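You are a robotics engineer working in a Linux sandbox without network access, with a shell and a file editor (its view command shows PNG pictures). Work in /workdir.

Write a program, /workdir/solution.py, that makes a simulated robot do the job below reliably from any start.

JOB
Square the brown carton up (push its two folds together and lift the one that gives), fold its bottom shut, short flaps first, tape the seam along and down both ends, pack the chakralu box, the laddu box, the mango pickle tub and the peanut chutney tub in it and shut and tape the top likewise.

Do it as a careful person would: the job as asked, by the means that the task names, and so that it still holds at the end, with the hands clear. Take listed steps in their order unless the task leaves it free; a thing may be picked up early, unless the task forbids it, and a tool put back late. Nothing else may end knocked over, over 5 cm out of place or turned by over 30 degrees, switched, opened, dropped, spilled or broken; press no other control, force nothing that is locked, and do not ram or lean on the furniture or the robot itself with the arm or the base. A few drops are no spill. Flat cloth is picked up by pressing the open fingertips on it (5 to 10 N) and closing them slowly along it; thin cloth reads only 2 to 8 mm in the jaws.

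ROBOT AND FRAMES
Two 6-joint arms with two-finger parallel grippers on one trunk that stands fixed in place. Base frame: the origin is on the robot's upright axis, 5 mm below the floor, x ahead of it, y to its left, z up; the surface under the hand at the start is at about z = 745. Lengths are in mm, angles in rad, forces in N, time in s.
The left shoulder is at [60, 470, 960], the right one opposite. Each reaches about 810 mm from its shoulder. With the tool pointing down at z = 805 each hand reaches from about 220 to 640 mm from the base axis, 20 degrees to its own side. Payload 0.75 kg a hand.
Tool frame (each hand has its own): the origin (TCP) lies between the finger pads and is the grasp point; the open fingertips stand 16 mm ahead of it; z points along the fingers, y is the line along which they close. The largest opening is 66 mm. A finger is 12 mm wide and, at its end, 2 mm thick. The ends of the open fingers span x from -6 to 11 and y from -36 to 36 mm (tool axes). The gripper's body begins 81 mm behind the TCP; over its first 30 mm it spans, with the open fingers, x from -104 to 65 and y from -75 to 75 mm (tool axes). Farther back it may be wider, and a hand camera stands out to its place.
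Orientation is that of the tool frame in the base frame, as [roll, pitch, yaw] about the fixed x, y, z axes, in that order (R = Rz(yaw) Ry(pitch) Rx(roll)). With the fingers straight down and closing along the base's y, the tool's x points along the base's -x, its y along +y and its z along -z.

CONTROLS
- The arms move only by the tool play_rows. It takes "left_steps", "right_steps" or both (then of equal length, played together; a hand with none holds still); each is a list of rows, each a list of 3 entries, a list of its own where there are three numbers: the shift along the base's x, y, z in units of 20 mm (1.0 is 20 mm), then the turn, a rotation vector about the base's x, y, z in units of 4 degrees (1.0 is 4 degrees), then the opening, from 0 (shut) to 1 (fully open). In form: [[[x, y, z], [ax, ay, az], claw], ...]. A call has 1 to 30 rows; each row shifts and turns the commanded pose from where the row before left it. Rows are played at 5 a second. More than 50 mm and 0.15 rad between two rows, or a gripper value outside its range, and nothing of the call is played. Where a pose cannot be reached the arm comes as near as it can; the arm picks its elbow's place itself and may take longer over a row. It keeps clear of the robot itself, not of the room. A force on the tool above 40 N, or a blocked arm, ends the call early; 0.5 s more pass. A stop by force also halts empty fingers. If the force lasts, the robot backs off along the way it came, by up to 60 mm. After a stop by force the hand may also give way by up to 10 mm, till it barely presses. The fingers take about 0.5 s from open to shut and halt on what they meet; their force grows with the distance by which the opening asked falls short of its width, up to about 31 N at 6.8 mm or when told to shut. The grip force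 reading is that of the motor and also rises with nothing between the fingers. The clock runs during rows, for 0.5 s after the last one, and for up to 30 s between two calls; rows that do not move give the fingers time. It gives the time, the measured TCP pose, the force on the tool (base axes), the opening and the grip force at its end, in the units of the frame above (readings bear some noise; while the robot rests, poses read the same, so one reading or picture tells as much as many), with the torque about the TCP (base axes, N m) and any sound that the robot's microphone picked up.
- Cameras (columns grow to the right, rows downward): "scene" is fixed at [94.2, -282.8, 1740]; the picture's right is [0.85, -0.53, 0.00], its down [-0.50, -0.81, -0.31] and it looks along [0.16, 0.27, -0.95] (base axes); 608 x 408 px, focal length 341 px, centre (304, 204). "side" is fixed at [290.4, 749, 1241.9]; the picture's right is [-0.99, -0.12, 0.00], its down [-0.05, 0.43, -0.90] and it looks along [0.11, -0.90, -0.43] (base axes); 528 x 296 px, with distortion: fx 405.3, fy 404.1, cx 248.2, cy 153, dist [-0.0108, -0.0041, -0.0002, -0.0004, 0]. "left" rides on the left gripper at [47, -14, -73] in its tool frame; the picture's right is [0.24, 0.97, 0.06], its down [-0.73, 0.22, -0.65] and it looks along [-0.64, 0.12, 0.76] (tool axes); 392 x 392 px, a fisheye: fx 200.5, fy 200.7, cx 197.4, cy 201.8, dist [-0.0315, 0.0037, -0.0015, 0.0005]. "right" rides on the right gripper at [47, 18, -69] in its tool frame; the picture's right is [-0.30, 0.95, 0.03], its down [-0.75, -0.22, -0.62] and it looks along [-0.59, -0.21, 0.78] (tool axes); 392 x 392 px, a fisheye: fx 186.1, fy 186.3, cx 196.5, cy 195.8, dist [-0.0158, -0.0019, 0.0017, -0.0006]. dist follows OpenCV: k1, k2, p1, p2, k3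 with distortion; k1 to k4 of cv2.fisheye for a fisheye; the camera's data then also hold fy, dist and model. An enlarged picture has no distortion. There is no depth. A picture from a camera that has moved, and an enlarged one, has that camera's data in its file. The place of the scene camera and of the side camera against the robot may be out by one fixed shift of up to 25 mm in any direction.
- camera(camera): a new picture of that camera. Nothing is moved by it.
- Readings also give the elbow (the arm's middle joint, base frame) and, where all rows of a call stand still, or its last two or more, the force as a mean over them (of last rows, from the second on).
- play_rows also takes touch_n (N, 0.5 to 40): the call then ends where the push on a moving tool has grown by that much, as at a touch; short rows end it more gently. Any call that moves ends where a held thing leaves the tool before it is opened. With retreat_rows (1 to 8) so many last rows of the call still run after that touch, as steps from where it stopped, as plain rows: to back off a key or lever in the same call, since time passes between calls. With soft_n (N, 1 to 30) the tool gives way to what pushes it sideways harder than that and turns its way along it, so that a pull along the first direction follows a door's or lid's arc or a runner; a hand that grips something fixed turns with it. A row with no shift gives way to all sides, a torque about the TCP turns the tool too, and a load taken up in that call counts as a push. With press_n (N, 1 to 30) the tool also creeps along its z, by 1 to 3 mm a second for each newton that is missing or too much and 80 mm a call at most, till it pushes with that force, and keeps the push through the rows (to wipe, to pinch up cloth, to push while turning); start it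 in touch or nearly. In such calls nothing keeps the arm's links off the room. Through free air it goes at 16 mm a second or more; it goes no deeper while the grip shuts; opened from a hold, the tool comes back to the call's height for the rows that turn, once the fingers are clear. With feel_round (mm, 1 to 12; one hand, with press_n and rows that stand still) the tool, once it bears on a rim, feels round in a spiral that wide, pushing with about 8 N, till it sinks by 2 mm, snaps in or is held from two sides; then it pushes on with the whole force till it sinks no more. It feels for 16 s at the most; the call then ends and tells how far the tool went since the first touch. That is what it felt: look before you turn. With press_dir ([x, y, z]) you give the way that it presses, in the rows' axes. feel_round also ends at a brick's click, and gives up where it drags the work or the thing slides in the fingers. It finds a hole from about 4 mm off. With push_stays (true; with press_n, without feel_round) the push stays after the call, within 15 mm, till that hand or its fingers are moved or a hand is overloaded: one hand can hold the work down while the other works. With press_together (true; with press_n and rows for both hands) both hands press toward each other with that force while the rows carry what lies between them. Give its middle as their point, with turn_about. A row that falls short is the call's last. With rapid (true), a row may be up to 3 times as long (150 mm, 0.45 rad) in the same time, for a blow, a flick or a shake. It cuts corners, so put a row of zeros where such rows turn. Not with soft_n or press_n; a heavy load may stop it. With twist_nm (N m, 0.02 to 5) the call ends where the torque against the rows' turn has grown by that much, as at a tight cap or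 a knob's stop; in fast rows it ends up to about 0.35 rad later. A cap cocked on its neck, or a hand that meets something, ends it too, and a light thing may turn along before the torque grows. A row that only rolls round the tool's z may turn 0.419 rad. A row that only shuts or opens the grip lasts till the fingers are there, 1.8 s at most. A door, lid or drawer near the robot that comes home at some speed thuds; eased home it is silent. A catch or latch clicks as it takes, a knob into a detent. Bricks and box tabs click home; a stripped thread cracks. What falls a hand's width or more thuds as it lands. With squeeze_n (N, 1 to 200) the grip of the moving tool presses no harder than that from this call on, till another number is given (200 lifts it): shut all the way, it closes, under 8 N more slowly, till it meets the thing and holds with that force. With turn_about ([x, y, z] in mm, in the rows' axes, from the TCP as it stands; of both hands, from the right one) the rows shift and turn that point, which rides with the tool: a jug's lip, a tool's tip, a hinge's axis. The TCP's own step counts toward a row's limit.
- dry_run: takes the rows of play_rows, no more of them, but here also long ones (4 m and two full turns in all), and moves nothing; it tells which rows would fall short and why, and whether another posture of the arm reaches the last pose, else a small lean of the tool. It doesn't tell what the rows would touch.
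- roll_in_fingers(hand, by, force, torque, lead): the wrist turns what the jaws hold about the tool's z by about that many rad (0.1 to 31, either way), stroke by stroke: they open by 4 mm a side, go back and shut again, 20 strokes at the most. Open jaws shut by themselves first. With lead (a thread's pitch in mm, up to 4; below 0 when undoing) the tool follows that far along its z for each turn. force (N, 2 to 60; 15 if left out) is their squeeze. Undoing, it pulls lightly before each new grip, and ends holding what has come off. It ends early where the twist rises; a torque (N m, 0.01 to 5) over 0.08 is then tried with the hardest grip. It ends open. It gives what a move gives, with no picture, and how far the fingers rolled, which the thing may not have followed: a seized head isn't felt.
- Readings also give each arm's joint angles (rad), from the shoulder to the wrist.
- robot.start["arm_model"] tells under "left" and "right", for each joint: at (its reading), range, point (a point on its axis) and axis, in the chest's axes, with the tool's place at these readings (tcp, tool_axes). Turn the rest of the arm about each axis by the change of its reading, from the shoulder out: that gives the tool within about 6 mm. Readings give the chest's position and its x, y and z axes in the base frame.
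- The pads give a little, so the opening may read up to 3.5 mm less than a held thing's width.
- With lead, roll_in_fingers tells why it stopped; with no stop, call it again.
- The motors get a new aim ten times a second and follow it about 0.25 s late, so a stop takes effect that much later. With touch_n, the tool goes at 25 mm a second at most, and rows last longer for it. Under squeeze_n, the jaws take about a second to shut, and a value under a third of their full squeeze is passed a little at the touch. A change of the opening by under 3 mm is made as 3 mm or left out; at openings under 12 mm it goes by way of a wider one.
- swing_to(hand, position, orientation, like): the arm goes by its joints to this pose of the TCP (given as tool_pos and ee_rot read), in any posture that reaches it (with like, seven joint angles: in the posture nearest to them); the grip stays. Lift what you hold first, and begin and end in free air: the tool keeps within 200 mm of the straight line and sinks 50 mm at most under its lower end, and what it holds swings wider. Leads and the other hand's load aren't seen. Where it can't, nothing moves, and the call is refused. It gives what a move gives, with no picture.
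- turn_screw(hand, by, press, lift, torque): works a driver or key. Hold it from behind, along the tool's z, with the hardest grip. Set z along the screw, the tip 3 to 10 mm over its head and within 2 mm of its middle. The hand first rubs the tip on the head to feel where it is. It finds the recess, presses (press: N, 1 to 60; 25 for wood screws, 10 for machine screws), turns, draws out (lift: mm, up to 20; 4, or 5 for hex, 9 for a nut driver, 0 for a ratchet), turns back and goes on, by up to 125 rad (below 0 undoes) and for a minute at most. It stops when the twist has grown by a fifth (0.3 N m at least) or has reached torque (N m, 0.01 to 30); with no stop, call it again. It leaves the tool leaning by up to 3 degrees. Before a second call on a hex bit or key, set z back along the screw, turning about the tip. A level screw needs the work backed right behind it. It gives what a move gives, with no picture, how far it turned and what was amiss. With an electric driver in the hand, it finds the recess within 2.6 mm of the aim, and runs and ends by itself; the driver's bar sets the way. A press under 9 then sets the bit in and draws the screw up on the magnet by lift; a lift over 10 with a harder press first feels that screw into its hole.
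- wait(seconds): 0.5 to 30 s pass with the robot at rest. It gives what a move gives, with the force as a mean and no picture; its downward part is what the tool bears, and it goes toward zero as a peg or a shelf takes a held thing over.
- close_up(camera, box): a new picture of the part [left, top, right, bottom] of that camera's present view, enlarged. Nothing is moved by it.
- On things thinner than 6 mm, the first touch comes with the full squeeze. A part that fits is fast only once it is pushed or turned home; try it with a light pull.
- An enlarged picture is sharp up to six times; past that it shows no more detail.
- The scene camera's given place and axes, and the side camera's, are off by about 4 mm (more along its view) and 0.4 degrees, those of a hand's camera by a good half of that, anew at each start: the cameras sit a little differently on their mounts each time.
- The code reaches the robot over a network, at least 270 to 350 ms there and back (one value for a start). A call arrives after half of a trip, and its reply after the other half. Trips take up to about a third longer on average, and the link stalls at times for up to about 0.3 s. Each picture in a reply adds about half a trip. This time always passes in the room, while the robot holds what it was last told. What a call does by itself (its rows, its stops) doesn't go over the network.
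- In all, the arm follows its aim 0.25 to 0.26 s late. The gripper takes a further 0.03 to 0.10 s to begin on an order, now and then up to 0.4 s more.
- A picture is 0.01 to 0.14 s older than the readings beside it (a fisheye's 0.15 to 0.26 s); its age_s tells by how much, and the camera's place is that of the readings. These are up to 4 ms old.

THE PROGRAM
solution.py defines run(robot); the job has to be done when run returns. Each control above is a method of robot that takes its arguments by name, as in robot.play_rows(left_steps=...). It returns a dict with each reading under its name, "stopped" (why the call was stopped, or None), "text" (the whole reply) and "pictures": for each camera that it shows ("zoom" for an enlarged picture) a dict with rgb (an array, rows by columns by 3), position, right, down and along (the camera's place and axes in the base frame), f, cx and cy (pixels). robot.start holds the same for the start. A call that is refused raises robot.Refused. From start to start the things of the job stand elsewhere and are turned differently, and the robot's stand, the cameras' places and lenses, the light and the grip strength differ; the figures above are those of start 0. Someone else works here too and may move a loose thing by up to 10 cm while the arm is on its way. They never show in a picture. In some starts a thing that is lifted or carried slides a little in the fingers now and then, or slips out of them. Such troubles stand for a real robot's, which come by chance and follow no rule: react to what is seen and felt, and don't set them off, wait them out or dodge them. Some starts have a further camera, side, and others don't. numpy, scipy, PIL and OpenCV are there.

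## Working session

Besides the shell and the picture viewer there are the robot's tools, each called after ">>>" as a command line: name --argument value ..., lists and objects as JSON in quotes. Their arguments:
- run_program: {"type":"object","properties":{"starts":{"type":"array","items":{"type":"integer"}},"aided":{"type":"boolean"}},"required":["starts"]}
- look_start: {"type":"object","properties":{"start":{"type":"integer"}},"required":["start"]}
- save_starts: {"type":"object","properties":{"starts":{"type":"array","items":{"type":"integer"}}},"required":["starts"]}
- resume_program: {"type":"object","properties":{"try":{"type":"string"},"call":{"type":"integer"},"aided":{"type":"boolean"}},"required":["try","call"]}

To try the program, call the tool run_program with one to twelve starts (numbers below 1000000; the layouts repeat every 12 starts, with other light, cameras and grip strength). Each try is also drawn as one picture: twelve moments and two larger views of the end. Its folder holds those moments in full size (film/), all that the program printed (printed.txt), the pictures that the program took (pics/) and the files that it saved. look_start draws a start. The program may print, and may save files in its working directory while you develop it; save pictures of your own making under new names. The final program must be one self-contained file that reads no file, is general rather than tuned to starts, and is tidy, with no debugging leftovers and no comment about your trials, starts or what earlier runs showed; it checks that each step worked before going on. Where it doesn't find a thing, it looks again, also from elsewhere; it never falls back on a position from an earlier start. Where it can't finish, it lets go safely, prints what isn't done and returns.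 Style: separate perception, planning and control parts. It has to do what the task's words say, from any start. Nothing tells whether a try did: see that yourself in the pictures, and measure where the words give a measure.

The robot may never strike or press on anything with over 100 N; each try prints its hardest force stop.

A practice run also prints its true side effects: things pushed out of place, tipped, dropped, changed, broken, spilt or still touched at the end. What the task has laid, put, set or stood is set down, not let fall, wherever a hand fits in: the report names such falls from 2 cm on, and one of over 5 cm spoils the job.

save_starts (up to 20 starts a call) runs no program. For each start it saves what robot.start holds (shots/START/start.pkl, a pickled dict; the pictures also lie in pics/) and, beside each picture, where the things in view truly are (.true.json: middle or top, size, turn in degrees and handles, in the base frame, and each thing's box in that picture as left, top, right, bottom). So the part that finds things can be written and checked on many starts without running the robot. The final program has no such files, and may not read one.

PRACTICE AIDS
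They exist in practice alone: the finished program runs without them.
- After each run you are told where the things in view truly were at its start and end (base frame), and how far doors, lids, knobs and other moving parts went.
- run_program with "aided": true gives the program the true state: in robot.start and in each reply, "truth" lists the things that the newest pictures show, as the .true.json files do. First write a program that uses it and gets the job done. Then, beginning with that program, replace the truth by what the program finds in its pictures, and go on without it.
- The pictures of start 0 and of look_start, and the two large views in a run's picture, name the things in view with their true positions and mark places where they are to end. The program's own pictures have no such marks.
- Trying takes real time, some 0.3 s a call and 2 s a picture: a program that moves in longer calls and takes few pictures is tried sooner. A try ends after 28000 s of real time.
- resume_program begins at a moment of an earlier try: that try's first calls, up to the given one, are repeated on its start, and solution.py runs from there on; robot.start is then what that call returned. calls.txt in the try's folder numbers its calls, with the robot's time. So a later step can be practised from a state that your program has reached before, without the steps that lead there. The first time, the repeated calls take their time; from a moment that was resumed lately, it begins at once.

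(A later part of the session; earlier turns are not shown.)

```bash
cd /workdir && cat s/e_room.py; cat fd3.py
```

```text
# ====================================================================== planning

class Way:
    """A stroke as one hand is to make it: named phases of poses that are told in a frame, and the joints' path through them."""

    def __init__(self, hand, frame, phases, loose=()):
        self.hand, self.frame, self.phases, self.loose = hand, frame, phases, loose
        self.path, self.swept, self.gap, self.ease, self.blockers = None, None, 12.0, 0.0, set()

    def poses(self, *phases):
        return [self.frame.outer(pose) for phase in phases or self.phases for pose in self.phases.get(phase, ())]

    def hemmed(self, gaps):
        """Takes note of the least gap to each thing. A loose thing that is in the way can be set aside."""
        self.blockers |= {name for name in self.loose if gaps.get(name, 99) < 3}
        self.gap = min([self.gap] + [gap for name, gap in gaps.items() if name not in self.blockers])

    @property
    def lifts(self):
        return self.poses('lift')[-1].origin[2] > self.poses('reach')[0].origin[2] + 10

    @property
    def possible(self):
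        return self.gap > 0 and self.ease > 0

    @property
    def merit(self):
        return min(self.gap, 60 * self.ease) + 0.3 * (self.gap + 30 * self.ease) - 7 * len(self.blockers) - 50 * (not self.possible)


class Room:
    """What the arms have to keep clear of, and ways round it."""
    MARGIN = 14.0
    SAFE_FRONT, SAFE_SPAN = 430.0, 440.0  # from so far ahead, and up to so far aside, what slips from the fingers stays on the table
    STAND = Boxes(block((0, 0, 740), (188, 700, 95)) + block((60, 470, 900), (60, 60, 100)) + block((60, -470, 900), (60, 60, 100)))
    SWEEP = vec(600, 600, 450, 200, 220, 120)

    def __init__(self, hands):
        self.hands, self.things, self.loose = hands, {}, {'tape gun', *GOODS}
        self.table = TABLE + 65  # keeps the arms above the things till these and the table have been found
        self.random = np.random.default_rng(0)

    def solids(self, *without):
        solids = {'stand': self.STAND, 'table': Boxes(block((500, 0, self.table - 300), (900, 1400, 300)))}
        solids.update((name, thing.solid()) for name, thing in self.things.items())
        return {name: solid for name, solid in solids.items() if name not in without}

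    @contextlib.contextmanager
    def meanwhile(self, name, value):
        before = getattr(self, name)
        setattr(self, name, value)
        try:
            yield
        finally:
            setattr(self, name, before)

    def leaving(self, *names):
        """Meanwhile, ways are planned round these things instead of through their places."""
        return self.meanwhile('loose', self.loose - set(names))

    def wary(self):
        """Meanwhile, the arms keep above whatever may lie unseen on the table."""
        return self.meanwhile('table', TABLE + 100)

    @staticmethod
    def gaps(balls, solids):
        """Each solid's distance from a set of balls, or from each of many sets."""
        return {name: (solid.distance(balls[..., :3]) - balls[..., 3]).min(-1) for name, solid in solids.items()}

    def gauge(self, hand):
        """A function that tells for postures of the arm how far it is from the other arm, from each thing and from its own axis."""
        solids, other = self.solids(), self.hands[hand is self.hands[0]].balls()[0]

        def gaps(postures):
            balls = hand.balls(postures)
            squares = (balls[..., :3] ** 2).sum(-1, keepdims=True) + (other[:, :3] ** 2).sum(-1) - 2 * balls[..., :3] @ other[:, :3].T
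            _, wrist, _, waist, _, tool = hand.arm.links(postures)
            columns = [(np.sqrt(np.abs(squares)) - other[:, 3] - balls[..., 3:]).min((1, 2)) - 8, *self.gaps(balls, solids).values(),
                       ((wrist - hand.arm.shoulder) * waist[..., 0]).sum(1) - 60]
            if hand.held:
                columns.append(self.MARGIN + 40 * hand.arm.reserve(postures, hand.held))
            if isinstance(hand.held, Gun):  # it would pivot in the fingers if its axle did not stay level
                columns.append(self.MARGIN + 11 - 100 * np.abs(tool[:, 2] @ hand.held.axes[:, 2]))
            return np.column_stack(columns)

        return gaps

    @staticmethod
    def paths(hand, poses):
        """Each run of the joints that takes the tool straight from pose to pose, with the jaws' openings along it."""
        stops = poses[:1] + [stop for a, b in zip(poses, poses[1:]) for stop in a.towards(b, a.strides(b, 20, 6))]
        for first in hand.arm.postures(stops[0]):
            path = [first]
            for stop in stops:
                q = hand.solve(stop, path[-1])
                if q is None or np.abs(q - path[-1]).max() > 0.45 or abs(q[4]) < 0.12:
                    break
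                path.append(q)
            else:
                yield np.array(path[1:]), np.array([stop.grip for stop in stops])

    def choose(self, hand, frame, stroke, *choices, touching=('carton',), takes=None, sweeps=np.zeros((0, 4))):
        """The best way to make a stroke. Each of the choices lists values for one of its arguments, the preferred ones first.
        The stroke may touch some things, take one of them along, or move one through the balls that it sweeps."""
        best, best_score = None, -np.inf
        solids, others = self.solids(), self.solids('table', *touching)
        for picks in sorted(itertools.product(*map(enumerate, choices)), key=lambda picks: sum(k for k, _ in picks)):
            cost = 0.4 * sum(k for k, _ in picks)
            if best_score > 15 - cost:
                break
            phases = stroke(*(value for _, value in picks))
            for path, grips in self.paths(hand, Way(hand, frame, phases).poses()):
                way, balls = Way(hand, frame, phases, self.loose), hand.arm.balls(path, hand.width if hand.held else grips[0] * OPENING)
                held = way.poses('reach')[0].inner(takes) if takes else hand.held
                cargo = hand.arm.carried(path[grips == 0], held.balls()) if held else [sweeps]
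                way.path, way.swept = path, np.vstack([*balls, *cargo])
                reserve = hand.arm.reserve(path[grips == 0], held) if takes and way.lifts else hand.arm.reserve(path, hand.held)
                way.ease = min(0.35, hand.arm.margin(path), np.abs(path[:, 4]).min(), path[:, 2].min() - 0.6, 0.1 + reserve.min() / 3)
                if isinstance(takes, Gun) and way.lifts:  # a wound-up wrist could only be unwound by a somersault of the gun
                    way.ease = min(way.ease, 2.9 - abs(path[-1, 3] + path[-1, 5]))
                way.hemmed(self.gaps(way.swept, others))
                way.hemmed(self.gaps(balls[0], solids))
                way.hemmed({} if 'table' in touching else self.gaps(np.vstack(balls), {'table': solids['table']}))
                score = way.merit - cost - 0.3 * np.abs(path[0] - hand.aim).sum()
                if score > best_score:
                    best, best_score = way, score
        if best is None or not best.possible:
            raise NoRoom(f'the {hand.name} hand has no room or reach for {stroke.__name__.replace("_", " ")}')
        return best

    @staticmethod
    def arch(hand, start, goal, rise):
        """The joints' run that takes the tool up, over and down from one posture to the other, and tilts a load no more than need be.
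        Where the wrist is straight at the goal, the run ends just short of it."""
        a, b = hand.arm.tool(start), hand.arm.tool(goal)
        twist = wrap(2 * math.degrees(math.atan2(*Rotation.from_matrix(b.axes @ a.axes.T).as_quat()[2:])))
        tilt, (low, high) = rotvec(rot(UP, -twist) @ b.axes @ a.axes.T), sorted([a.origin[2], b.origin[2]])
        for turn in (twist, twist - math.copysign(360, twist)):
            poses = [a] + [Frame(np.minimum(a.origin + (b.origin - a.origin) * t + UP * rise, (np.inf, np.inf, max(high, low + rise))),
                                 rot(UP, turn * t) @ from_rotvec(tilt * t) @ a.axes) for t in np.linspace(0, 1, 13)] + [b]
            run = [start]
            for stop in (stop for near, far in zip(poses, poses[1:]) for stop in near.towards(far, near.strides(far, 15, 3))):
                q = hand.solve(stop, run[-1])
                if q is None or abs(q[4]) < 0.04 or np.abs(q - run[-1]).max() > 0.6:
                    break
                run.append(q)
            miss = run[-1] - goal
            if np.abs(miss if goal[4] else [*miss[:3], miss[4], miss[3] + miss[5]]).max() < 0.12:
                return run
        return []

    def ferries(self, hand, goal):
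        """Runs of the joints that take a load to the goal, first those that keep it low and well over the table.
        The gun may go by a posture that has its axle level and the wrist straight, which can swing over there."""
        def risk(run):
            _, _, place, _, _, tool = hand.arm.links(np.array(run))
            x, y, z = (place + tool @ hand.held.point(hand.held.MASS)).T
            return (z - self.table + 5 * np.maximum(np.abs(y) - self.SAFE_SPAN, 0) + 3 * np.maximum(self.SAFE_FRONT - x, 0)).sum()

        hubs, runs = [], []
        if isinstance(hand.held, Gun):
            x, _, z = hand.held.axes[:, 2]
            hubs = [np.r_[np.radians([waist, lean, 90 + slope - lean, 0, 0]), sign * math.acos(min(1.0, abs(z * sin(slope) / (x * cos(slope)))))]
                    for slope, lean in ((33, 3), (30, 8), (24, 8)) for waist in (0, 10, 20, -14) for sign in (1, -1)]
        for rise in range(0, 300, 25):
            halves = [(self.arch(hand, hand.aim, hub, rise), self.arch(hand, goal, hub, rise % 75)) for hub in hubs]
            runs += [self.arch(hand, hand.aim, goal, rise)] + [there + back[::-1] for there, back in halves if there and back]
        return sorted(filter(None, runs), key=risk)

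    def route(self, hand, goal):
        """The corners of a free way through the joints' space, from the present aim to the goal."""
        gaps, ends = self.gauge(hand), np.array([hand.aim, goal])
        tight = gaps(ends)[:, None] - 1.0

        def free(*corners):
            postures = np.vstack([np.linspace(a, b, 2 + int(np.linalg.norm((b - a) * self.SWEEP) / 15))[1:] for a, b in zip(corners, corners[1:])])
            away = np.linalg.norm((postures - ends[:, None]) * self.SWEEP, axis=2, keepdims=True)
            needed = np.minimum((tight + 0.1 * away).min(0), self.MARGIN)
            return all((gaps(postures[k::4]) >= needed[k::4]).all() for k in range(min(4, len(postures))))

        def grow(tree, target):
            branch = min(tree, key=lambda branch: np.linalg.norm((branch[-1] - target) * self.SWEEP))
            share = next((share for share in (1.0, 0.4, 0.15) if free(branch[-1], branch[-1] + (target - branch[-1]) * share)), 0)
            if share:
                tree.append(branch + [branch[-1] + (target - branch[-1]) * share])
            return share == 1.0

        def shortened(path):
            corners = path[:1]
            while len(path) > 1:
                path = path[next((k for k in range(len(path) - 1, 1, -1) if free(path[0], path[k])), 1):]
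                corners.append(path[0])
            return corners

        for run in itertools.chain(self.ferries(hand, goal) if hand.held else (), [[hand.aim]]):
            if run and free(*run, goal):
                return run[1:] + [goal]
        widening = np.minimum(1 + np.arange(150) / 25, 2.5)[:, None, None]
        low = np.maximum(ends.min(0) - widening * vec(0.5, 0.8, 0.6, 0.5, 0.6, 0.4), np.r_[-2.0, -0.9, 0.5, Arm.LOW[3:] + 0.12])
        high = np.minimum(ends.max(0) + widening * vec(0.3, 0.1, 0.6, 0.5, 0.6, 0.4), np.r_[2.0, 1.1, 2.6, Arm.HIGH[3:] - 0.12])
        trees, batches = [[[end]] for end in ends], self.random.uniform(low, high, (150, 40, 6))
        for target in (posture for batch in batches for posture in batch[gaps(batch).min(1) > self.MARGIN]):
            if all([grow(tree, target) for tree in trees]):
                path = shortened(trees[0][-1] + trees[1][-1][-2::-1])
                for _ in range(2):
                    path = shortened([a + (b - a) * k / 4 for a, b in zip(path, path[1:]) for k in range(4)] + path[-1:])[::-1]
                return path[1:]
        raise Failed(f'there is no free way for the {hand.name} arm')

    def escape(self, hand):
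        """Postures along the best straight way out, for a hand that has stopped near or on something."""
        gaps, tool, ways = self.gauge(hand), hand.goal, []
        for direction in (-tool.axes[:, 2], UP, UP - tool.axes[:, 2], X, -X, Y, -Y):
            stops = (hand.solve(tool.moved(unit(direction) * distance), hand.aim) for distance in range(10, 200, 10))
            path = [hand.aim, *itertools.takewhile(lambda q: q is not None, stops)]
            short = np.maximum(self.MARGIN - gaps(np.array(path)).min(1), 0)
            ways.append((short[:short.argmin()].sum() + 20 * short.min(), path[:short.argmin() + 1]))
        return min(ways, key=lambda way: way[0])[1]

    def viewpoints(self, hand, target, count, azimuths=range(0, 360, 45), slopes=(50, 75), distances=(240, 310)):
        """Postures, as unlike as may be, from which the hand's camera looks at the target."""
        found = []
        for azimuth, slope, distance, roll in itertools.product(azimuths, slopes, distances, range(0, 360, 40)):
            sight = rot(UP, azimuth) @ vec(cos(slope), 0, -sin(slope))
            camera = Frame(target - sight * distance, tool_axes(sight, UP) @ rot(UP, roll))
            found += [q for q in hand.arm.postures(camera.outer(hand.calibration.mount.inner(BASE)))
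                      if hand.arm.margin(q) > 0.25 and abs(q[4]) > 0.35 and abs(q[3]) < 1.9 and q[2] > 0.8]
        found = np.reshape(found, (-1, 6))
        found = found[self.gauge(hand)(found).min(1) > 25]
        picked = sorted(found, key=lambda q: np.abs(q - hand.aim).sum())[:1]
        while 0 < len(picked) < min(count, len(found)):
            picked.append(found[np.linalg.norm((found[:, None] - picked) * vec(2, 2, 2, 1, 1, 0.6), axis=2).min(1).argmax()])
        tour = picked[:1]
        while len(picked) > 1:
            tour.append(picked.pop(1 + np.abs(np.array(picked[1:]) - tour[-1]).sum(1).argmin()))
        return tour
# fd2.py END SEED COUNT LAYOUT..: stand-in; the gun slips and lands at random; does the job recover?
from fk import *
end,seed,count=sys.argv[1],int(sys.argv[2]),int(sys.argv[3])
for i in [int(a) for a in sys.argv[4:] if a.isdigit()]:
    r,job=setup(i); rng=np.random.default_rng(seed*100+i)
    while job.todo[0][0]!='tape the '+end: assert job.attempt(*job.todo[0]); job.todo.pop(0)
    lt=job.lay_tape
    def slip(): r.w['right']=0; job.right.width=0; raise Failed('slip')
    job.lay_tape=slip
    try: job.tape()
    except Failed: job.withdraw()
    job.lay_tape=lt; S=dict(job.things); place=job.gun_place; mv=job.move; M=[]
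    def move(n,p):
        mv(n,p); b=job.things[n]; M.append('%s(%d %d %d)'%(n[:4],*b.origin[:2],b.yaw))
    job.move=move
    for k in range(count):
        while True:
            rest=rng.choice([0,0,0,0,1,2,4]); g=place.but(origin=vec(rng.uniform(450,760),rng.uniform(-540,-220),0),axes=rot(UP,rng.uniform(-180,180))@Gun.RESTS[rest]).rested(job.room.table)
            if min(t.solid().distance(g.rim()).min() for n,t in S.items() if n!='tape gun')>3: break
        job.things.clear(); job.things.update(S); job.things['tape gun']=g; job.gun_place=place; M.clear(); t0=time.time(); err=''; job.load=job.right.held=None; job.outcomes=[]
        for h in job.rig.hands: h.aim=h.joints=Rig.PARKED; h.told=r.told[h.name]=h.nominal.tool(h.aim); r.done(0)
        try:
            st='flat'; job.with_room("tape gun",job.lay_gun_flat); st='tape'; job.tape()
            if end=='top': st='tidy'; job.tidy()
        except Failed as e: err=st+' '+str(e).replace('the right hand has no room or reach for','NR')
        if True: print(i,'rest',rest,g.origin[:2].round().astype(int),round(g.yaw),*M,'%.0fs'%(time.time()-t0),err[:100],flush=True)
```

```bash
cd /workdir && ls -lt *.py | head -8; cat t71.py; echo ------; cat t70.py; echo ------; cat ver.py; sed -n 90,121p s/d_eyes.py
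```

```text
-rw-r--r-- 1 agent agent   1775 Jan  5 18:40 fd3.py
-rw-r--r-- 1 agent agent    595 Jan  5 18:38 t71.py
-rw-r--r-- 1 agent agent    771 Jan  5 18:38 t70.py
-rw-r--r-- 1 agent agent    584 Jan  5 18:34 t69.py
-rw-r--r-- 1 agent agent   1473 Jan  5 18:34 t68.py
-rw-r--r-- 1 agent agent   4956 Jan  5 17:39 fk.py
-rw-r--r-- 1 agent agent 108036 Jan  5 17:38 solution.py
-rw-r--r-- 1 agent agent     93 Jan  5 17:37 t67.py
# the gun's run while it is carried, per layout
from fk import *
for i in map(int,sys.argv[1:]):
    r,job=setup(i)
    while job.todo[0][0]!='tape the bottom': assert job.attempt(*job.todo[0]); job.todo.pop(0)
    rt=job.room.route
    def route(h,goal):
        p=rt(h,goal)
        if isinstance(h.held,Gun):
            G=[h.arm.tool(q).outer(h.held) for q in [h.aim]+p]; k=np.linspace(0,len(G)-1,9).astype(int)
            print(i,len(G),*['(%d %d h%d y%d)'%(*G[j].origin[:2],G[j].solid().lowest()-job.room.table,G[j].yaw) for j in k])
        return p
    job.room.route=route; job.tape()
------
from nl import *
R='/workdir/runs/114_start167/pics/'
P=lambda n:pic(R+n+'.png')
tab=np.array([(x,y,TABLE) for x in range(320,640,15) for y in range(-500,450,15)])
gs=View(P('000_scene')).grey(tab)
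view=View(P('490_zoom'),gs); s=search(view,Gun((680,-400,0),np.eye(3)).rested(745).turnings(180),150); v,c=fit(lambda v:(s.varied(v),[view]),s.spread); t=s.varied(v); print(t.origin,t.yaw,c)
for h in (715,730,745,760):
    s=search(view,Gun((750,-260,0),rot(UP,138)).rested(h).turnings(20),80); v,c=fit(lambda v:(s.varied(v),[view]),s.spread); t=s.varied(v); print(t.origin,t.yaw,c)
view=View(P('389_zoom'),gs)
s=search(view,Gun((482,-432,0),rot(UP,-10)).rested(745).turnings(30),80); v,c=fit(lambda v:(s.varied(v),[view]),s.spread); t=s.varied(v); print(t.origin,t.yaw,c)
------
# ver.py RUN start...: per try, the seam and both ends after taping the bottom and the top, and the packed carton -> /tmp/a.png
import glob,os,sys
from PIL import Image, ImageDraw
run,*starts=sys.argv[1:]; S=235
W=Image.new('RGB',(S*7,S*len(starts)))
for r,s in enumerate(starts):
    d=f'/workdir/runs/{run}_start{s}'
    fs=[f for f in sorted(glob.glob(d+'/pics/*.png'),key=lambda f:int(os.path.basename(f).split('_')[0])) if '/000_' not in f]
    kind=[os.path.basename(f)[:-4].split('_')[1] for f in fs]
    hits=[k for k in range(40,len(fs)-2) if kind[k:k+3]==['zoom','left','right']]
    if not hits: continue
    # last picture of a hand before the top's taping = last grasp of a good
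    hands=[k for k in range(hits[0]+3,len(fs)) if kind[k]!='zoom']
    gaps=sorted(zip(hands,hands[1:]),key=lambda p:p[0]-p[1])
    packed=gaps[0][0]+3 if gaps else hits[0]
    show=fs[hits[0]:hits[0]+3]+[fs[packed]]+(fs[hits[-1]:hits[-1]+3] if len(hits)>1 else [])
    print(s,len(hits),[os.path.basename(f)[:-4] for f in show])
    for c,f in enumerate(show):
        i=Image.open(f).convert('RGB')
        if 'zoom' not in f: w,h=i.size; i=i.crop((w*0.2,h*0.2,w*0.8,h*0.8))
        k=min(S/i.width,S/i.height); i=i.resize((int(i.width*k),int(i.height*k))); ImageDraw.Draw(i).text((3,3),s+' '+os.path.basename(f)[:-4],fill=(255,255,0)); W.paste(i,(S*c,S*r))
W.save('/tmp/a.png')
            shape = carton.folded(flap, angle).shape()
            points = shape.at(np.array(marks))
            seen = view.sees(points) & (shape.hit(view.origin, points - view.origin) > 0.991)
            return view.sample(rough, view.project(points)[None])[0, seen].sum() / (seen.sum() + 6)

        return [max(angles, key=lambda angle: shows(flap, angle) + 0.16 * (abs(angle - expected) <= 10)) for flap in flaps]

    def taped(self, view, places):
        """Whether the view shows tape at all these places of the carton's middle line.
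        It is more orange than the card beside it or, where a lamp gives it a sheen, redder or paler."""
        points = self.room.things['carton'].point(np.array(places) + np.multiply.outer((-10, 10, -45, 45), Y)[:, None])
        red, green, blue = np.moveaxis(view.sample(cv2.blur(view.rgb, (5, 5)), view.project(points)), -1, 0) + 1e-3
        seen = view.sees(points.reshape(-1, 3)).reshape(4, -1)
        if seen[:2].any(0).mean() < 0.6 or not seen[2:].any():
            raise Failed('the tape could not be seen')
        signs = ((red - blue) * red / blue, 1.5), (red - green, 1.3), (blue, 1.5)
        return bool(np.any([sign[:2][seen[:2]] > times * np.median(sign[2:][seen[2:]]) for sign, times in signs], axis=0).all())

    def held_gun(self, hand):
        """The gun as it now sits in the fingers, told in the tool's frame. Of seats that fit alike, the least pivoted is taken."""
        def seated(values):
            return nudged(BASE, values + (0, 0, 0, 0, pivot, 0)).outer(gun)

        tool, view, best, surest = hand.tool, self.from_hand(hand).but(balls=self.arms(laden=False)), None, 0.3
        for pivot, gun in itertools.product((0, 8, -8, 16, -16, 26, -26, 38, -38), hand.held.shadings()):
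            values, ((found, sought),) = fit(lambda values: (tool.outer(seated(values)), [view]), (3, 1, 3, 0.5, 8, 1), (24, 12, 6, 3))
            sure = found / (sought + 1) - 0.004 * abs(pivot + values[4])
            if sure > surest:
                best, surest = seated(values), sure
        if best is None:
            raise Failed('the tape gun was not seen in the fingers')
        return best
```

```bash
cd /workdir && cat s/g_control.py; grep -n "class Gun" -A62 s/b_models.py
```

```text
# ======================================================================= control

class Hand:
    """One arm with its gripper: what is read of it, what it aims at, and the pose that the robot was last told."""
    FRICTION = np.radians([0.17, 0.48, 0.42, 0.16, 0.29, 0.18])
    FRICTION_PER_NM = np.radians([0.0, 0.093, 0.0, 0.1, 0.0, 0.0])
    SAG_PER_NM = np.radians([0.0, 0.175, 0.125, 0.52, 0.25, 0.9])
    GIVE_PER_NM = np.radians([0.45, 0.55, 0.42, 1.7, 0.9, 3.0])

    def __init__(self, name, side, start):
        self.name, self.side, self.nominal = name, side, Arm(side)
        self.read(start)
        camera = View(start['pictures'][name])
        self.calibration = Calibration(side, self.reading.inner(Frame(camera.origin, camera.axes)))
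        self.aim, self.grip, self.held, self.weight = self.joints, min(1.0, self.width / OPENING), None, 0.0
        self.told, self.slack, self.bias = self.reading, np.zeros(6), np.zeros(6)

    def read(self, reply):
        self.reading = Frame(reply[self.name + '_tool_pos'], Rotation.from_euler('xyz', reply[self.name + '_ee_rot']).as_matrix())
        self.width, self.force = reply[self.name + '_gripper_width'], vec(*reply[self.name + '_ft_force'])
        coarse = np.delete(reply[self.name + '_joint angles'], 2)
        fine = self.nominal.posture(self.reading, coarse)
        self.joints = fine if fine is not None and np.abs(fine - coarse).max() < 0.01 else coarse

    @property
    def arm(self):
        return self.calibration.arm

    @property
    def tool(self):
        return self.arm.tool(self.joints)

    @property
    def goal(self):
        tool = self.arm.tool(self.aim)
        return Pose(tool.origin, tool.axes, self.grip)

    @property
    def is_astray(self):
        """Whether the arm is far from its aim. Of a straight wrist's two rolls, only the sum counts."""
        miss = self.joints - self.aim
        return np.abs(miss if abs(self.aim[4]) > 0.12 else [*miss[:3], miss[4], miss[3] + miss[5]]).max() > 0.6

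    @property
    def has_lost_hold(self):
        return not self.held.fills(self.width)

    def balls(self, postures=None):
        postures = self.joints if postures is None else postures
        return self.arm.balls(postures, self.width, self.held.balls()) if self.held else self.arm.balls(postures, self.grip * OPENING)

    def solve(self, pose, near):
        q = self.arm.posture(pose, near)
        return None if q is None or self.arm.margin(q) < 0.03 else q

    def reach(self, pose, near):
        q = self.solve(pose, near)
        if q is None:
            raise Failed(f'a pose is out of reach of the {self.name} hand')
        return q

    def braced(self, pose, near):
        """The pose to aim at, so that the soft arm stands at the given one while its push acts."""
        q = pose.push and self.solve(pose, near)
        if q is None:
            return pose
        tool = self.arm.tool(q - self.GIVE_PER_NM * self.arm.torques(q, pose.point(pose.push[0]), pose.axes @ pose.push[1]))
        return Pose(tool.origin, tool.axes, pose.grip)

    def command(self, q):
        """Aims at a posture. What the robot is to be told makes up for the joints' sag and friction."""
        self.slack = np.clip(self.slack + (q - self.aim) / math.radians(0.12), -1, 1)
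        self.aim, own = q, self.arm.own_torques(q)
        load = self.arm.torques(q, self.goal.point(self.held.point(self.held.MASS)), -UP * self.weight) if self.held else 0.0
        friction = self.FRICTION + self.FRICTION_PER_NM * np.abs(own + load)
        self.told = self.nominal.tool(q + friction * self.slack - self.SAG_PER_NM * own - self.GIVE_PER_NM * load - self.bias)


class Rig:
    """Moves the two arms."""
    PARKED = np.radians([-30, -50, 140, 0, 80, 0])
    ROWS, BENT = 30, 0.05

    def __init__(self, robot):
        self.robot, self.heard = robot, ''
        self.hands = [Hand('left', 1, robot.start), Hand('right', -1, robot.start)]
        self.room = Room(self.hands)

    def call(self, control, moving, **arguments):
        """Makes one call and takes its readings. Fails if the moving hands were stopped."""
        try:
            reply = getattr(self.robot, control)(**arguments)
        except self.robot.Refused as refusal:
            reply = dict(self.robot.wait(seconds=0.5), stopped=str(refusal))
        self.heard += reply.get('heard') or ''
        for hand in self.hands:
            hand.read(reply)
        if reply['stopped'] or 'out of reach' in reply['text'] or any(hand.is_astray for hand in moving):
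            for hand in moving:
                hand.told, hand.aim = hand.reading, hand.joints
            raise Failed(reply['stopped'] or 'an arm did not get where it was sent')

    def wait(self, seconds=0.5):
        self.call('wait', [], seconds=seconds)

    def play(self, paths, **options):
        """Plays a list of (posture, grip) for each hand, five a second."""
        count, rows = max(map(len, paths.values())), {hand: [] for hand in paths}
        size = math.ceil(count / math.ceil(count / (self.ROWS - 4)))
        for k in range(count):
            before = {hand: hand.told for hand in paths}
            for hand, path in paths.items():
                q, hand.grip = path[min(k, len(path) - 1)]
                hand.command(q)
            parts = max(before[hand].strides(hand.told, 48, 8.3) for hand in paths)
            for hand in paths:
                shift, turn = hand.told.origin - before[hand].origin, np.degrees(rotvec(hand.told.axes @ before[hand].axes.T))
                rows[hand] += [[(shift / 20 / parts).tolist(), (turn / 4 / parts).tolist(), float(hand.grip)]] * parts
            if len(rows[hand]) >= size or k == count - 1:
                self.call('play_rows', paths, **{hand.name + '_steps': rows[hand] for hand in paths}, **options)
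                rows = {hand: [] for hand in paths}

    def trace(self, poses, speed, turn=30):
        """Takes each hand straight through its list of poses, all in step, at up to so many mm and degrees a second."""
        paths, last = {hand: [(hand.aim, hand.grip)] for hand in poses}, {hand: hand.goal for hand in poses}
        for k in range(max(map(len, poses.values()))):
            ends = {hand: hand.braced(own[min(k, len(own) - 1)], paths[hand][-1][0]) for hand, own in poses.items()}
            strides = max(last[hand].strides(end, speed / 5, turn / 5) for hand, end in ends.items())
            for hand, path in paths.items():
                for pose in last[hand].towards(ends[hand], strides):
                    path.append((hand.reach(pose, path[-1][0]), pose.grip))
            last = ends
        self.play({hand: path[1:] for hand, path in paths.items()})

    def perform(self, ways, phase, speed, turn=30):
        self.trace({way.hand: way.poses(phase) for way in ways if phase in way.phases}, speed, turn)

    def arrive(self, ways, phase, speed, within):
        """Performs a phase in free air, and again with a corrected aim till the tools end within so many mm of their poses."""
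        starts = {way: way.hand.goal for way in ways}
        self.perform(ways, phase, speed)
        for _ in range(2):
            ways = [way for way in ways if math.dist(way.hand.tool.origin, way.hand.goal.origin) > within]
            for way in ways:
                way.hand.bias = way.hand.bias + np.clip(way.hand.joints - way.hand.aim, -0.03, 0.03)
            if ways:
                self.trace({way.hand: [starts[way]] * 2 + way.poses(phase) for way in ways}, speed)

    def feel(self, steps):
        """Moves each hand on by its step, again and again, till something holds it back."""
        def lag_and_push(hand):
            return np.array([hand.goal.origin - hand.tool.origin, -hand.force]) @ unit(steps[hand])

        free = {hand: lag_and_push(hand) for hand in steps}
        for _ in range(15):
            for hand in free:  # aimed directly, since over such short steps the joints' friction does not change sides
                hand.aim = hand.reach(hand.goal.moved(steps[hand]), hand.aim)
            self.play({hand: [(hand.aim, hand.grip)] for hand in free})
            free = {hand: free[hand] for hand in free if (lag_and_push(hand) < free[hand] + (4.5, 11)).all()}
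            if not free:
                break

    def jaws(self, hand, grip, **options):
        self.play({hand: [(hand.aim, grip)] * 3}, **options)

    def swing(self, hand, q):
        """Goes by the joints, as is needed to pass a straight wrist. It also sets the robot's own commanded pose anew."""
        hand.command(q)
        position, orientation = hand.told.origin.tolist(), Rotation.from_matrix(hand.told.axes).as_euler('xyz').tolist()
        self.call('swing_to', [hand], hand=hand.name, position=position, orientation=orientation, like=np.insert(q, 2, 0).tolist())

    def travel(self, hand, goal, grip=None):
        """Takes one arm to a posture by a free way. Its jaws are set while it is parked."""
        if grip not in (None, hand.grip):
            self.park(hand)
            hand.grip = grip
        if np.abs(hand.aim - goal).max() < 1e-6:
            return
        hand.bias, corners, path = np.zeros(6), np.array([hand.aim] + self.room.route(hand, goal)), []
        for leg in [corners] if hand.held else map(np.array, zip(corners, corners[1:])):
            marks = np.r_[0, np.degrees(np.abs(np.diff(leg, axis=0)) * vec(1.8, 1.8, 1.4, 1, 1, 1)).max(1).cumsum()]
            strides = math.ceil(marks[-1] / (4 if hand.held else 6))
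            shares = np.cumsum([0.3, 0.65] + [1] * strides + [0.65, 0.3] if hand.held else [1] * strides + [0.5])
            path += list(np.transpose([np.interp(shares / shares[-1] * marks[-1], marks, joint) for joint in leg.T]))
        rows = []
        for q in path:
            if q[4] * (rows[-1][0] if rows else hand.aim)[4] < 0:
                before, after = (np.r_[q[:4], math.copysign(self.BENT, side * q[4]), q[5]] for side in (-1, 1))
                self.play({hand: rows + [(before, hand.grip)]})
                self.swing(hand, after)
                rows = []
            rows.append((np.r_[q[:4], math.copysign(max(abs(q[4]), self.BENT), q[4]), q[5]], hand.grip))
        self.play({hand: rows})

    def begin(self, ways):
        for way in ways:
            self.travel(way.hand, way.path[0], way.poses('ready')[0].grip)

    def park(self, *hands):
        """Takes the arms out of the scene camera's view."""
        for hand in hands or sorted(self.hands, key=lambda hand: -hand.tool.origin[2]):
            self.travel(hand, self.PARKED)

    def back_off(self, hand):
        self.play({hand: [(q, hand.grip) for q in self.room.escape(hand)]})
        self.swing(hand, hand.aim)
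152:class Gun(Thing):
153-    """The tape gun. Its x points to its nose, its z up as it lies. After a slip it may rest on its back, nose, roller or face."""
154-    colour = 'warm'
155-    RESTS = [np.eye(3), rot(Y, -21.5) @ rot(X, -90), rot(Y, 49) @ rot(X, -90), rot(Y, -7) @ rot(X, 90), rot(X, 180)]
156-    ROLLER, ROLL, MASS = vec(141.5, -50.5, 2), vec(36, 10, 1), vec(20, 0, -3)
157-    ROLLER_RADIUS, WEIGHT, SQUEEZE = 12.0, 2.5, 200
158-    HANDLE, TAPE = block((-88, -17, 0), (64, 9.8, 14)), block((109, -14, 1), (55, 0.5, 24), -62.4)
159-
160-    @staticmethod
161-    def fills(opening):
162-        return opening > 11
163-
164-    def shape(self):
165-        """While the gun lies, its tape is seen edge-on. A part that is hidden in the roll then keeps the others' numbers."""
166-        tape = self.TAPE if abs(self.axes[2, 2]) < 0.5 else block(self.ROLL, (1, 1, 1))
167-        return Boxes(self.HANDLE + tape + cylinder(self.ROLL, 53.6, 25, 12)).placed(self)
168-
169-    def solid(self):
170-        return Boxes(self.HANDLE + cylinder(self.ROLL, 54, 29, 4) + block((118, -36, 0), (42, 18, 29), -32)).placed(self)
171-
172-    def is_told_by(self, marks):
173-        """Its round roll alone does not tell which way it points."""
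174-        return (marks[:, 0] == 0).sum() >= 14
175-
176-    def balls(self):
177-        handle = [(x, -17, 0, 19) for x in (-140, -115, -90, -65, -40)]
178-        roll = [(*(self.ROLL + rot(UP, a) @ X * 28), 33) for a in range(0, 360, 60)]
179-        nose = [(x, y, z, r) for x, y, r in ((141.5, -50.5, 13), (122, -38, 16), (100, -26, 20)) for z in (-16, 0, 16)]
180-        balls = np.array(handle + roll + nose)
181-        return np.column_stack([self.point(balls[:, :3]), balls[:, 3]])
182-
183-    def rested(self, table):
184-        rims = (self.ROLLER, self.ROLLER_RADIUS, 29), (self.ROLL, 54, 26), ((-143, -17, 0), 10, 14)
185-        feet = [(x + r * cos(a), y + r * sin(a), side * z) for (x, y, _), r, z in rims for a in range(0, 360, 20) for side in (-1, 1)]
186-        return self.moved(UP * (table - self.point(feet)[:, 2].min()))
187-
188-
189-class Leaflet(Thing):
190-    """The leaflet that leans behind the work. Its origin is the middle of its lower edge."""
191-    colour, grain, step, period = 'white', 7.0, 3, 54
192-    SHADES = 1.0, 0.6, 0.3
193-
194-    def shape(self):
195-        axes = rot(X, 57)
196-        return Boxes([(axes @ vec(0, 148.5, 1), axes, (210, 148.5, 1))]).placed(self)
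197-
198-
199-class Arm:
200-    """The kinematics of one arm, whose joints and base may stand a little off what is read."""
201-    UPPER, CRANK, FORE, HAND, STRENGTH = 305.9, 0.1965, 300.0, 200.0, 10.7
202-    LOW = vec(-3.054, -1.815, 0.035, -3.054, -1.832, -3.054)
203-    HIGH = vec(3.054, 1.221, 3.106, 3.054, 2.199, 3.054)
204-
205-    def __init__(self, side, offsets=(0,) * 6, shift=(0, 0, 0), tilt=(0, 0)):
206-        self.side, self.offsets = side, np.radians(offsets)
207-        self.shoulder, self.base = vec(60, 470 * side, 959.8) + shift, from_rotvec(np.radians([*tilt, 0]))
208-        self.signs = vec(-side, 1, 1, -side, 1, -side)
209-
210-    @staticmethod
211-    def turns(axis, angles):
212-        """Rotations about y (axis 1) or z (axis 2), as many as there are angles."""
213-        i, j = (axis + 1) % 3, (axis + 2) % 3
214-        turns = np.zeros(np.shape(angles) + (3, 3))
```

```bash
cd /workdir && cat t68.py; echo -----; cat t69.py; echo ----; cat nl.py; cat both.sh; cat fk.py
```

```text
# colours on and beside the tape in the scene views of clean runs
from nl import *
import re
from multiprocessing import Pool
tab=np.array([(x,y,TABLE) for x in range(320,640,15) for y in range(-500,450,15)])
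def loc(view,g,reach,span):
    s=search(view,g.turnings(span),reach); v,((f,n),)=fit(lambda v:(s.varied(v),[view]),s.spread); return f/(n+10),s.varied(v)
def one(R):
    names=sorted((os.path.basename(f)[:-4] for f in glob.glob(R+'/pics/*.png')),key=lambda n:int(n.split('_')[0]))
    picks=[names[i] for i in range(len(names)-2) if [n.split('_')[1] for n in names[i:i+3]]==['zoom','left','right'] and int(names[i].split('_')[0])>300]
    if R.endswith('161'): picks=['495_zoom','695_zoom']
    gs=View(pic(R+'/pics/000_scene.png')).grey(tab); out=[]
    for n in picks:
        view=View(pic(f'{R}/pics/{n}.png'),gs)
        s,c=max((loc(view,Carton((410,-176,0),rot(UP,-51.5),90).but(flaps=np.array([[90.]*4,[b]*4])).rested(h),45,4) for h in (715,730,745,760) for b in (0.,90.)),key=lambda a:a[0])
        pts=c.point(np.array([(u,0,LONG_HINGE+CARD/2) for u in range(-102,103,6)])+np.multiply.outer((-10,10,-45,45,-36,36),Y)[:,None])
        out.append((R[-12:]+' '+n,s,view.sample(cv2.blur(view.rgb,(5,5)),view.project(pts))))
    return out
if __name__=='__main__':
    Rs=sorted(r for k in ('108','110','112','114') for r in glob.glob(f'/workdir/runs/{k}_start*'))
    with Pool(2) as p: D=sum(p.map(one,Rs),[])
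    pickle.dump(D,open('/tmp/tape.pkl','wb'))
-----
import pickle,numpy as np
D=pickle.load(open('/tmp/tape.pkl','rb')); rows=[]
for n,s,c in D:
    r,g,b=np.moveaxis(c,-1,0)+1e-3; row=[s]
    for m in ((r-b)*r/b,r-g,r,b):
        m=m/np.median(m[2:4]); row+=[m[:2].min(),m[:2].max(),np.percentile(m[4:],90)]
    rows.append(row)
rows=np.array(rows); np.set_printoptions(precision=2,suppress=True,linewidth=200)
print(len(D),'fit | orange, r-g, r, b: tape min, tape max, card 90%'); print(np.percentile(rows,[0,5,50,95,100],axis=0))
for i in np.argsort(rows[:,1])[:6].tolist()+np.argsort(rows[:,4])[:4].tolist(): print(D[i][0],rows[i])
----
# offline helpers on the new code base
import sys; sys.tracebacklimit=4
import sys, json, pickle, glob, os, time
for _f in sorted(glob.glob('/workdir/s/[a-h]_*.py')): exec(compile(open(_f).read(), _f, 'exec'))
from PIL import Image
np.set_printoptions(precision=1,suppress=True,linewidth=200)
def log(*a): pass
def pic(f):
    d=json.load(open(f[:-4]+'.json')); d['rgb']=np.array(Image.open(f).convert('RGB')); return d
def calls(run):
    out=[]
    with open(run+'/calls.pkl','rb') as f:
        while True:
            try: out.append(pickle.load(f))
            except EOFError: break
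    return out
def truths(i):
    T={}
    for f in glob.glob(f'/workdir/shots/{i}/pics/*.true.json'):
        for t in json.load(open(f))['things']: T[t['name'].replace('brown carton ','')]=t
    for c in calls(f'/workdir/runs/073_start{i}'):
        for t in c[3].get('truth') or []: T[t['name'].replace('brown carton ','')]=t
    return T
PANELS=[f'{s} bottom flap' for s in('front','right','back','left')]+['brown carton','right wall','back wall','left wall']+[f'{s} top flap' for s in('front','right','back','left')]
def flat_truth(T):
    c=Carton((400,0,750),rot(UP,-90)@rot(X,90),2); k=[i for i,n in enumerate(PANELS) if n in T]; b=np.array([T[PANELS[i]]['centre'] for i in k])
    x=least_squares(lambda x:(c.moved(x[:3],x[3]).shape().centres[k]-b).ravel(),np.zeros(4)).x
    return c.moved(x[:3],x[3])
def draw(view,*things,gain=90):
    im=np.clip(view.rgb*gain,0,255).astype(np.uint8).copy()
    for t in things:
        s=t.shape(); m=s.marks(t.grain/2); p=s.at(m); p=p[s.hit(view.origin,p-view.origin)>0.999]
        for u,ok in zip(view.project(p),view.sees(p)):
            if (u>=0).all() and (u<view.size).all(): im[int(u[1]),int(u[0])]=(0,255,255) if ok else (255,0,255)
    return im
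def sheet(ims,cols=3,scale=1,f='v/m.png'):
    ims=[np.dstack([np.uint8(i*255)]*3) if i.ndim==2 else i for i in ims]
    w=max(i.shape[1] for i in ims); h=max(i.shape[0] for i in ims); M=np.zeros((h*-(-len(ims)//cols),w*cols,3),np.uint8)
    for k,i in enumerate(ims): M[k//cols*h:k//cols*h+i.shape[0],k%cols*w:k%cols*w+i.shape[1]]=i
    Image.fromarray(cv2.resize(M,None,fx=scale,fy=scale,interpolation=cv2.INTER_AREA)).save('/workdir/'+f)
def lastrun(k=1): return sorted(glob.glob('/workdir/runs/*'),key=os.path.getmtime)[-k]
GRID=np.array([(x,y,740.) for x in range(320,640,15) for y in range(-500,450,15)])
def readq(r,h):
    A=Arm(1 if h=='left' else -1); q=np.delete(np.array(r[h+'_joint angles'],float),2)
    return A.posture(Frame(r[h+'_tool_pos'],Rotation.from_euler('xyz',r[h+'_ee_rot']).as_matrix()),q)
def pictures(run):
    "(call number, camera, picture, last readings, last truth) of each picture that the program took"
    fs=[f for f in sorted(glob.glob(run+'/pics/*.png'),key=lambda f:int(os.path.basename(f).split('_')[0])) if '/000_' not in f]; out=[]; C=calls(run)
    if not os.path.exists(run+'/pics/000_scene.png'): fs=fs[len(C[0][3]['pictures']):]
    for n,name,kw,r in C:
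        if 'left_tool_pos' in r: last=r
        if name in('camera','close_up'):
            p=dict(next(iter(r['pictures'].values())),file=fs[len(out)]); out.append((n,kw['camera'],p,last,{t['name'].replace('brown carton ',''):t for t in r.get('truth') or []}))
    return out
_G={}
def view_of(p,cam='scene'):
    f=os.path.dirname(p['file'])+f'/000_{cam}.png'
    if not os.path.exists(f): f=f'/workdir/runs/073_start11/pics/000_{cam}.png'
    if f not in _G: _G[f]=View(pic(f)).grey(GRID)
    return View(dict(p,rgb=np.array(Image.open(p['file']).convert('RGB'))),_G[f])
def true_carton(T,up=UP):
    S=('front','right','back','left'); sk=[T[k]['now'] for k in('left wall','right wall') if k in T]+[180-T[k]['now'] for k in('back wall',) if k in T]
    k=[i for i,n in enumerate(PANELS) if n in T]
    if not sk or len(k)<4: return None
    c=Carton((0,0,0),np.eye(3),sk[0]); c.flaps=np.array([[T.get(f'{s} {e} flap',{}).get('now',0) for s in S] for e in('bottom','top')],float)
    P=c.shape().centres[k]; Q=np.array([T[PANELS[i]]['centre'] for i in k],float)
    F=Rotation.align_vectors(Q-Q.mean(0),P-P.mean(0))[0].as_matrix(); c=c.but(origin=Q.mean(0)-F@P.mean(0),axes=F)
    return c if F[:,2]@up>-0.3 else c.flipped()
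#!/bin/bash
(timeout 570 python3 $@ 0 1 2 3 4 5 > /tmp/a.txt 2>&1 & timeout 570 python3 $@ 6 7 8 9 10 11 > /tmp/b.txt 2>&1; wait); cat /tmp/a.txt /tmp/b.txt | cut -c1-200 | sed 's/np.float64//g'
# kinematic stand-in for the whole job: python3 fk.py [-v] LAYOUT...
from nl import *
V='-v' in sys.argv
_hem=Way.hemmed; SEEN=[]
def hem(w,g):
    _hem(w,g); w.why=getattr(w,'why',{})|{k.split()[0]:round(float(x)) for k,x in g.items() if x<8}; SEEN.append(w); del SEEN[:-300]
Way.hemmed=hem
_ch=Room.choose
def ch(room,*a,**k):
    SEEN.clear()
    try: return _ch(room,*a,**k)
    except Failed as e: raise NoRoom(str(e)+str([(w.why,round(w.ease,2)) for w in sorted(SEEN,key=lambda w:-w.gap)[:1]]))
Room.choose=ch
_br=Hand.braced; Hand.braced=lambda h,p,n:_br(h,p,n) if h.held else p
class Fake:
    class Refused(Exception): pass
    def __init__(s,i):
        s.start=pickle.load(open(f'/workdir/shots/{i}/start.pkl','rb')); s.r={k:v for k,v in s.start.items() if k!='pictures'}|dict(stopped=None,text=''); s.n=0; s.t=0
    def bind(s,job): s.job=job; s.h={h.name:h for h in job.rig.hands}; s.told={n:h.told for n,h in s.h.items()}; s.w={}
    def put(s,h,near=None):
        H=s.h[h]; old=np.delete(s.r[h+'_joint angles'],2); q=H.nominal.posture(s.told[h],old if near is None else near)
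        if q is None or H.arm.margin(q)<0: print('   OUT OF REACH',h,s.told[h].origin); return
        s.r[h+'_joint angles']=np.insert(q,2,0)
    def done(s,t):
        for h,H in s.h.items():
            if np.abs(np.delete(s.r[h+'_joint angles'],2)-H.aim).max()>0.2: print('   POSTURE',h)
            T=H.nominal.tool(H.aim); s.r.update({h+'_tool_pos':T.origin,h+'_ee_rot':Rotation.from_matrix(T.axes).as_euler('xyz'),h+'_joint angles':np.insert(H.aim,2,0)})
        s.n+=1; s.t+=t+0.35; return dict(s.r,heard='rip '*5)
    def play_rows(s,**kw):
        for h in s.h:
            for d,w,g in kw.get(h+'_steps',[]):
                n=len(kw[h+'_steps']); assert n<=30 and np.linalg.norm(d)<=2.5 and np.linalg.norm(w)*4<=8.59
                s.told[h]=Frame(s.told[h].origin+np.array(d)*20,from_rotvec(np.radians(w)*4)@s.told[h].axes); s.put(h)
                if g>0: s.w[h]=0
                elif 'squeeze_n' in kw: s.w[h]=21 if kw['squeeze_n']>100 else 53
                s.r[h+'_gripper_width']=max(66*g,s.w.get(h,0))
        return s.done(n/5+0.5)
    def swing_to(s,hand,position,orientation,like):
        s.told[hand]=Frame(position,Rotation.from_euler('xyz',orientation).as_matrix()); s.put(hand,np.delete(like,2)); return s.done(2)
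    def wait(s,seconds): return s.done(seconds)
def world(i):
    T=truths(i); c=flat_truth(T); table=c.solid().lowest(); W={'carton':c}
    ex=json.load(open('/workdir/extra.json')).get(str(i),{}); T=ex|T
    for n,g in {'tape gun':Gun(BASE.origin,BASE.axes),**GOODS}.items():
        t=T[n.replace('tape','red tape')]; W[n]=g.moved(t['centre'],t['yaw']).rested(table)
    t=T['carton leaflet']; l=Leaflet(t['centre'],rot(UP,t['yaw'])); W['leaflet']=l.moved(-l.axes[:,1]*81).rested(table)
    return W,table
def setup(i):
    r=Fake(i); job=Job(r); r.bind(job); W,table=world(i); E=job.eyes
    def find(name,*g):
        if name=='carton' and job.todo[0][0].startswith('find'): g=[W[name]]
        job.things[name]=g[0]; return True
    def locate(name,tries,reach,span,*a,**k): job.things[name]=W[name] if reach>200 else tries[0][1]; return True
    E.find=find; E.locate=locate; E.overhead=E.around=E.from_hand=lambda *a:None; E.moved_things=lambda:[]; E.flap_angles=lambda f,e:[80]*len(f); E.taped=lambda *a:True; E.held_gun=lambda h:h.held
    import nl; nl.calibrate=lambda c,s,shots:((c,np.zeros(6),list(shots)),np.ones((1,2)))
    job.rig.feel=lambda steps:job.rig.trace({h:[h.goal.moved(4.5*s)] for h,s in steps.items()},20)
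    pf=job.rig.perform
    def perform(ways,phase,*a):
        pf(ways,phase,*a); h=job.right
        h=job.left
        if phase=='lean on': h.joints=h.reach(h.goal.moved(UP*14),h.aim)
        if phase in('step up','lean on','bend','leave') and 'bend' in ways[0].phases and V: print('    arms',phase,job.room.gauge(h)(h.aim[None])[0,0].round())
    job.rig.perform=perform
    job.TRIES=1
    return r,job
def short(n): return n.split()[0]
if __name__=='__main__':
  for i in [int(a) for a in sys.argv[1:] if a.isdigit()]:
    r,job=setup(i); t0=time.time(); print('== layout',i); ap=job.approach; sa=job.shift; bad=[]
    def approach(plan):
        t=time.time(); ways=ap(plan); m=min(w.merit for w in ways)
        if V or m<9 or time.time()-t>15: print('  ',job.todo[0][0],list(ways[0].phases)[1:3],*['%s %s ease %.2f'%(w.hand.name[0],w.why or '',w.ease) for w in ways],job.carton.origin[:2].round(),round(job.carton.yaw),job.carton.roll,'%.0fs'%(time.time()-t))
        return ways
    def shift(n,g):
        a=job.things[n]; sa(n,g); print('   shifted',n,a.origin[:2].round(),job.things[n].origin[:2].round(),round(job.things[n].yaw-a.yaw),'for',job.todo[0][0])
    job.approach=approach; job.shift=shift
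    while job.todo and job.attempt(*job.todo[0]): job.todo.pop(0)
    print('FAILED' if job.todo else '','   calls',r.n,'robot time %.0f'%r.t,'cpu %.0f'%(time.time()-t0))
```

```bash
cd /workdir && python3 ver.py 114 156 157 158 159 160 161
```

```text
156 2 ['450_zoom', '454_left', '461_right', '664_zoom', '859_zoom', '863_left', '868_right']
157 2 ['468_zoom', '472_left', '477_right', '643_zoom', '842_zoom', '846_left', '852_right']
158 2 ['418_zoom', '422_left', '427_right', '629_zoom', '800_zoom', '804_left', '811_right']
159 2 ['446_zoom', '450_left', '455_right', '693_zoom', '885_zoom', '889_left', '894_right']
160 2 ['483_zoom', '488_left', '493_right', '664_zoom', '862_zoom', '866_left', '871_right']
```

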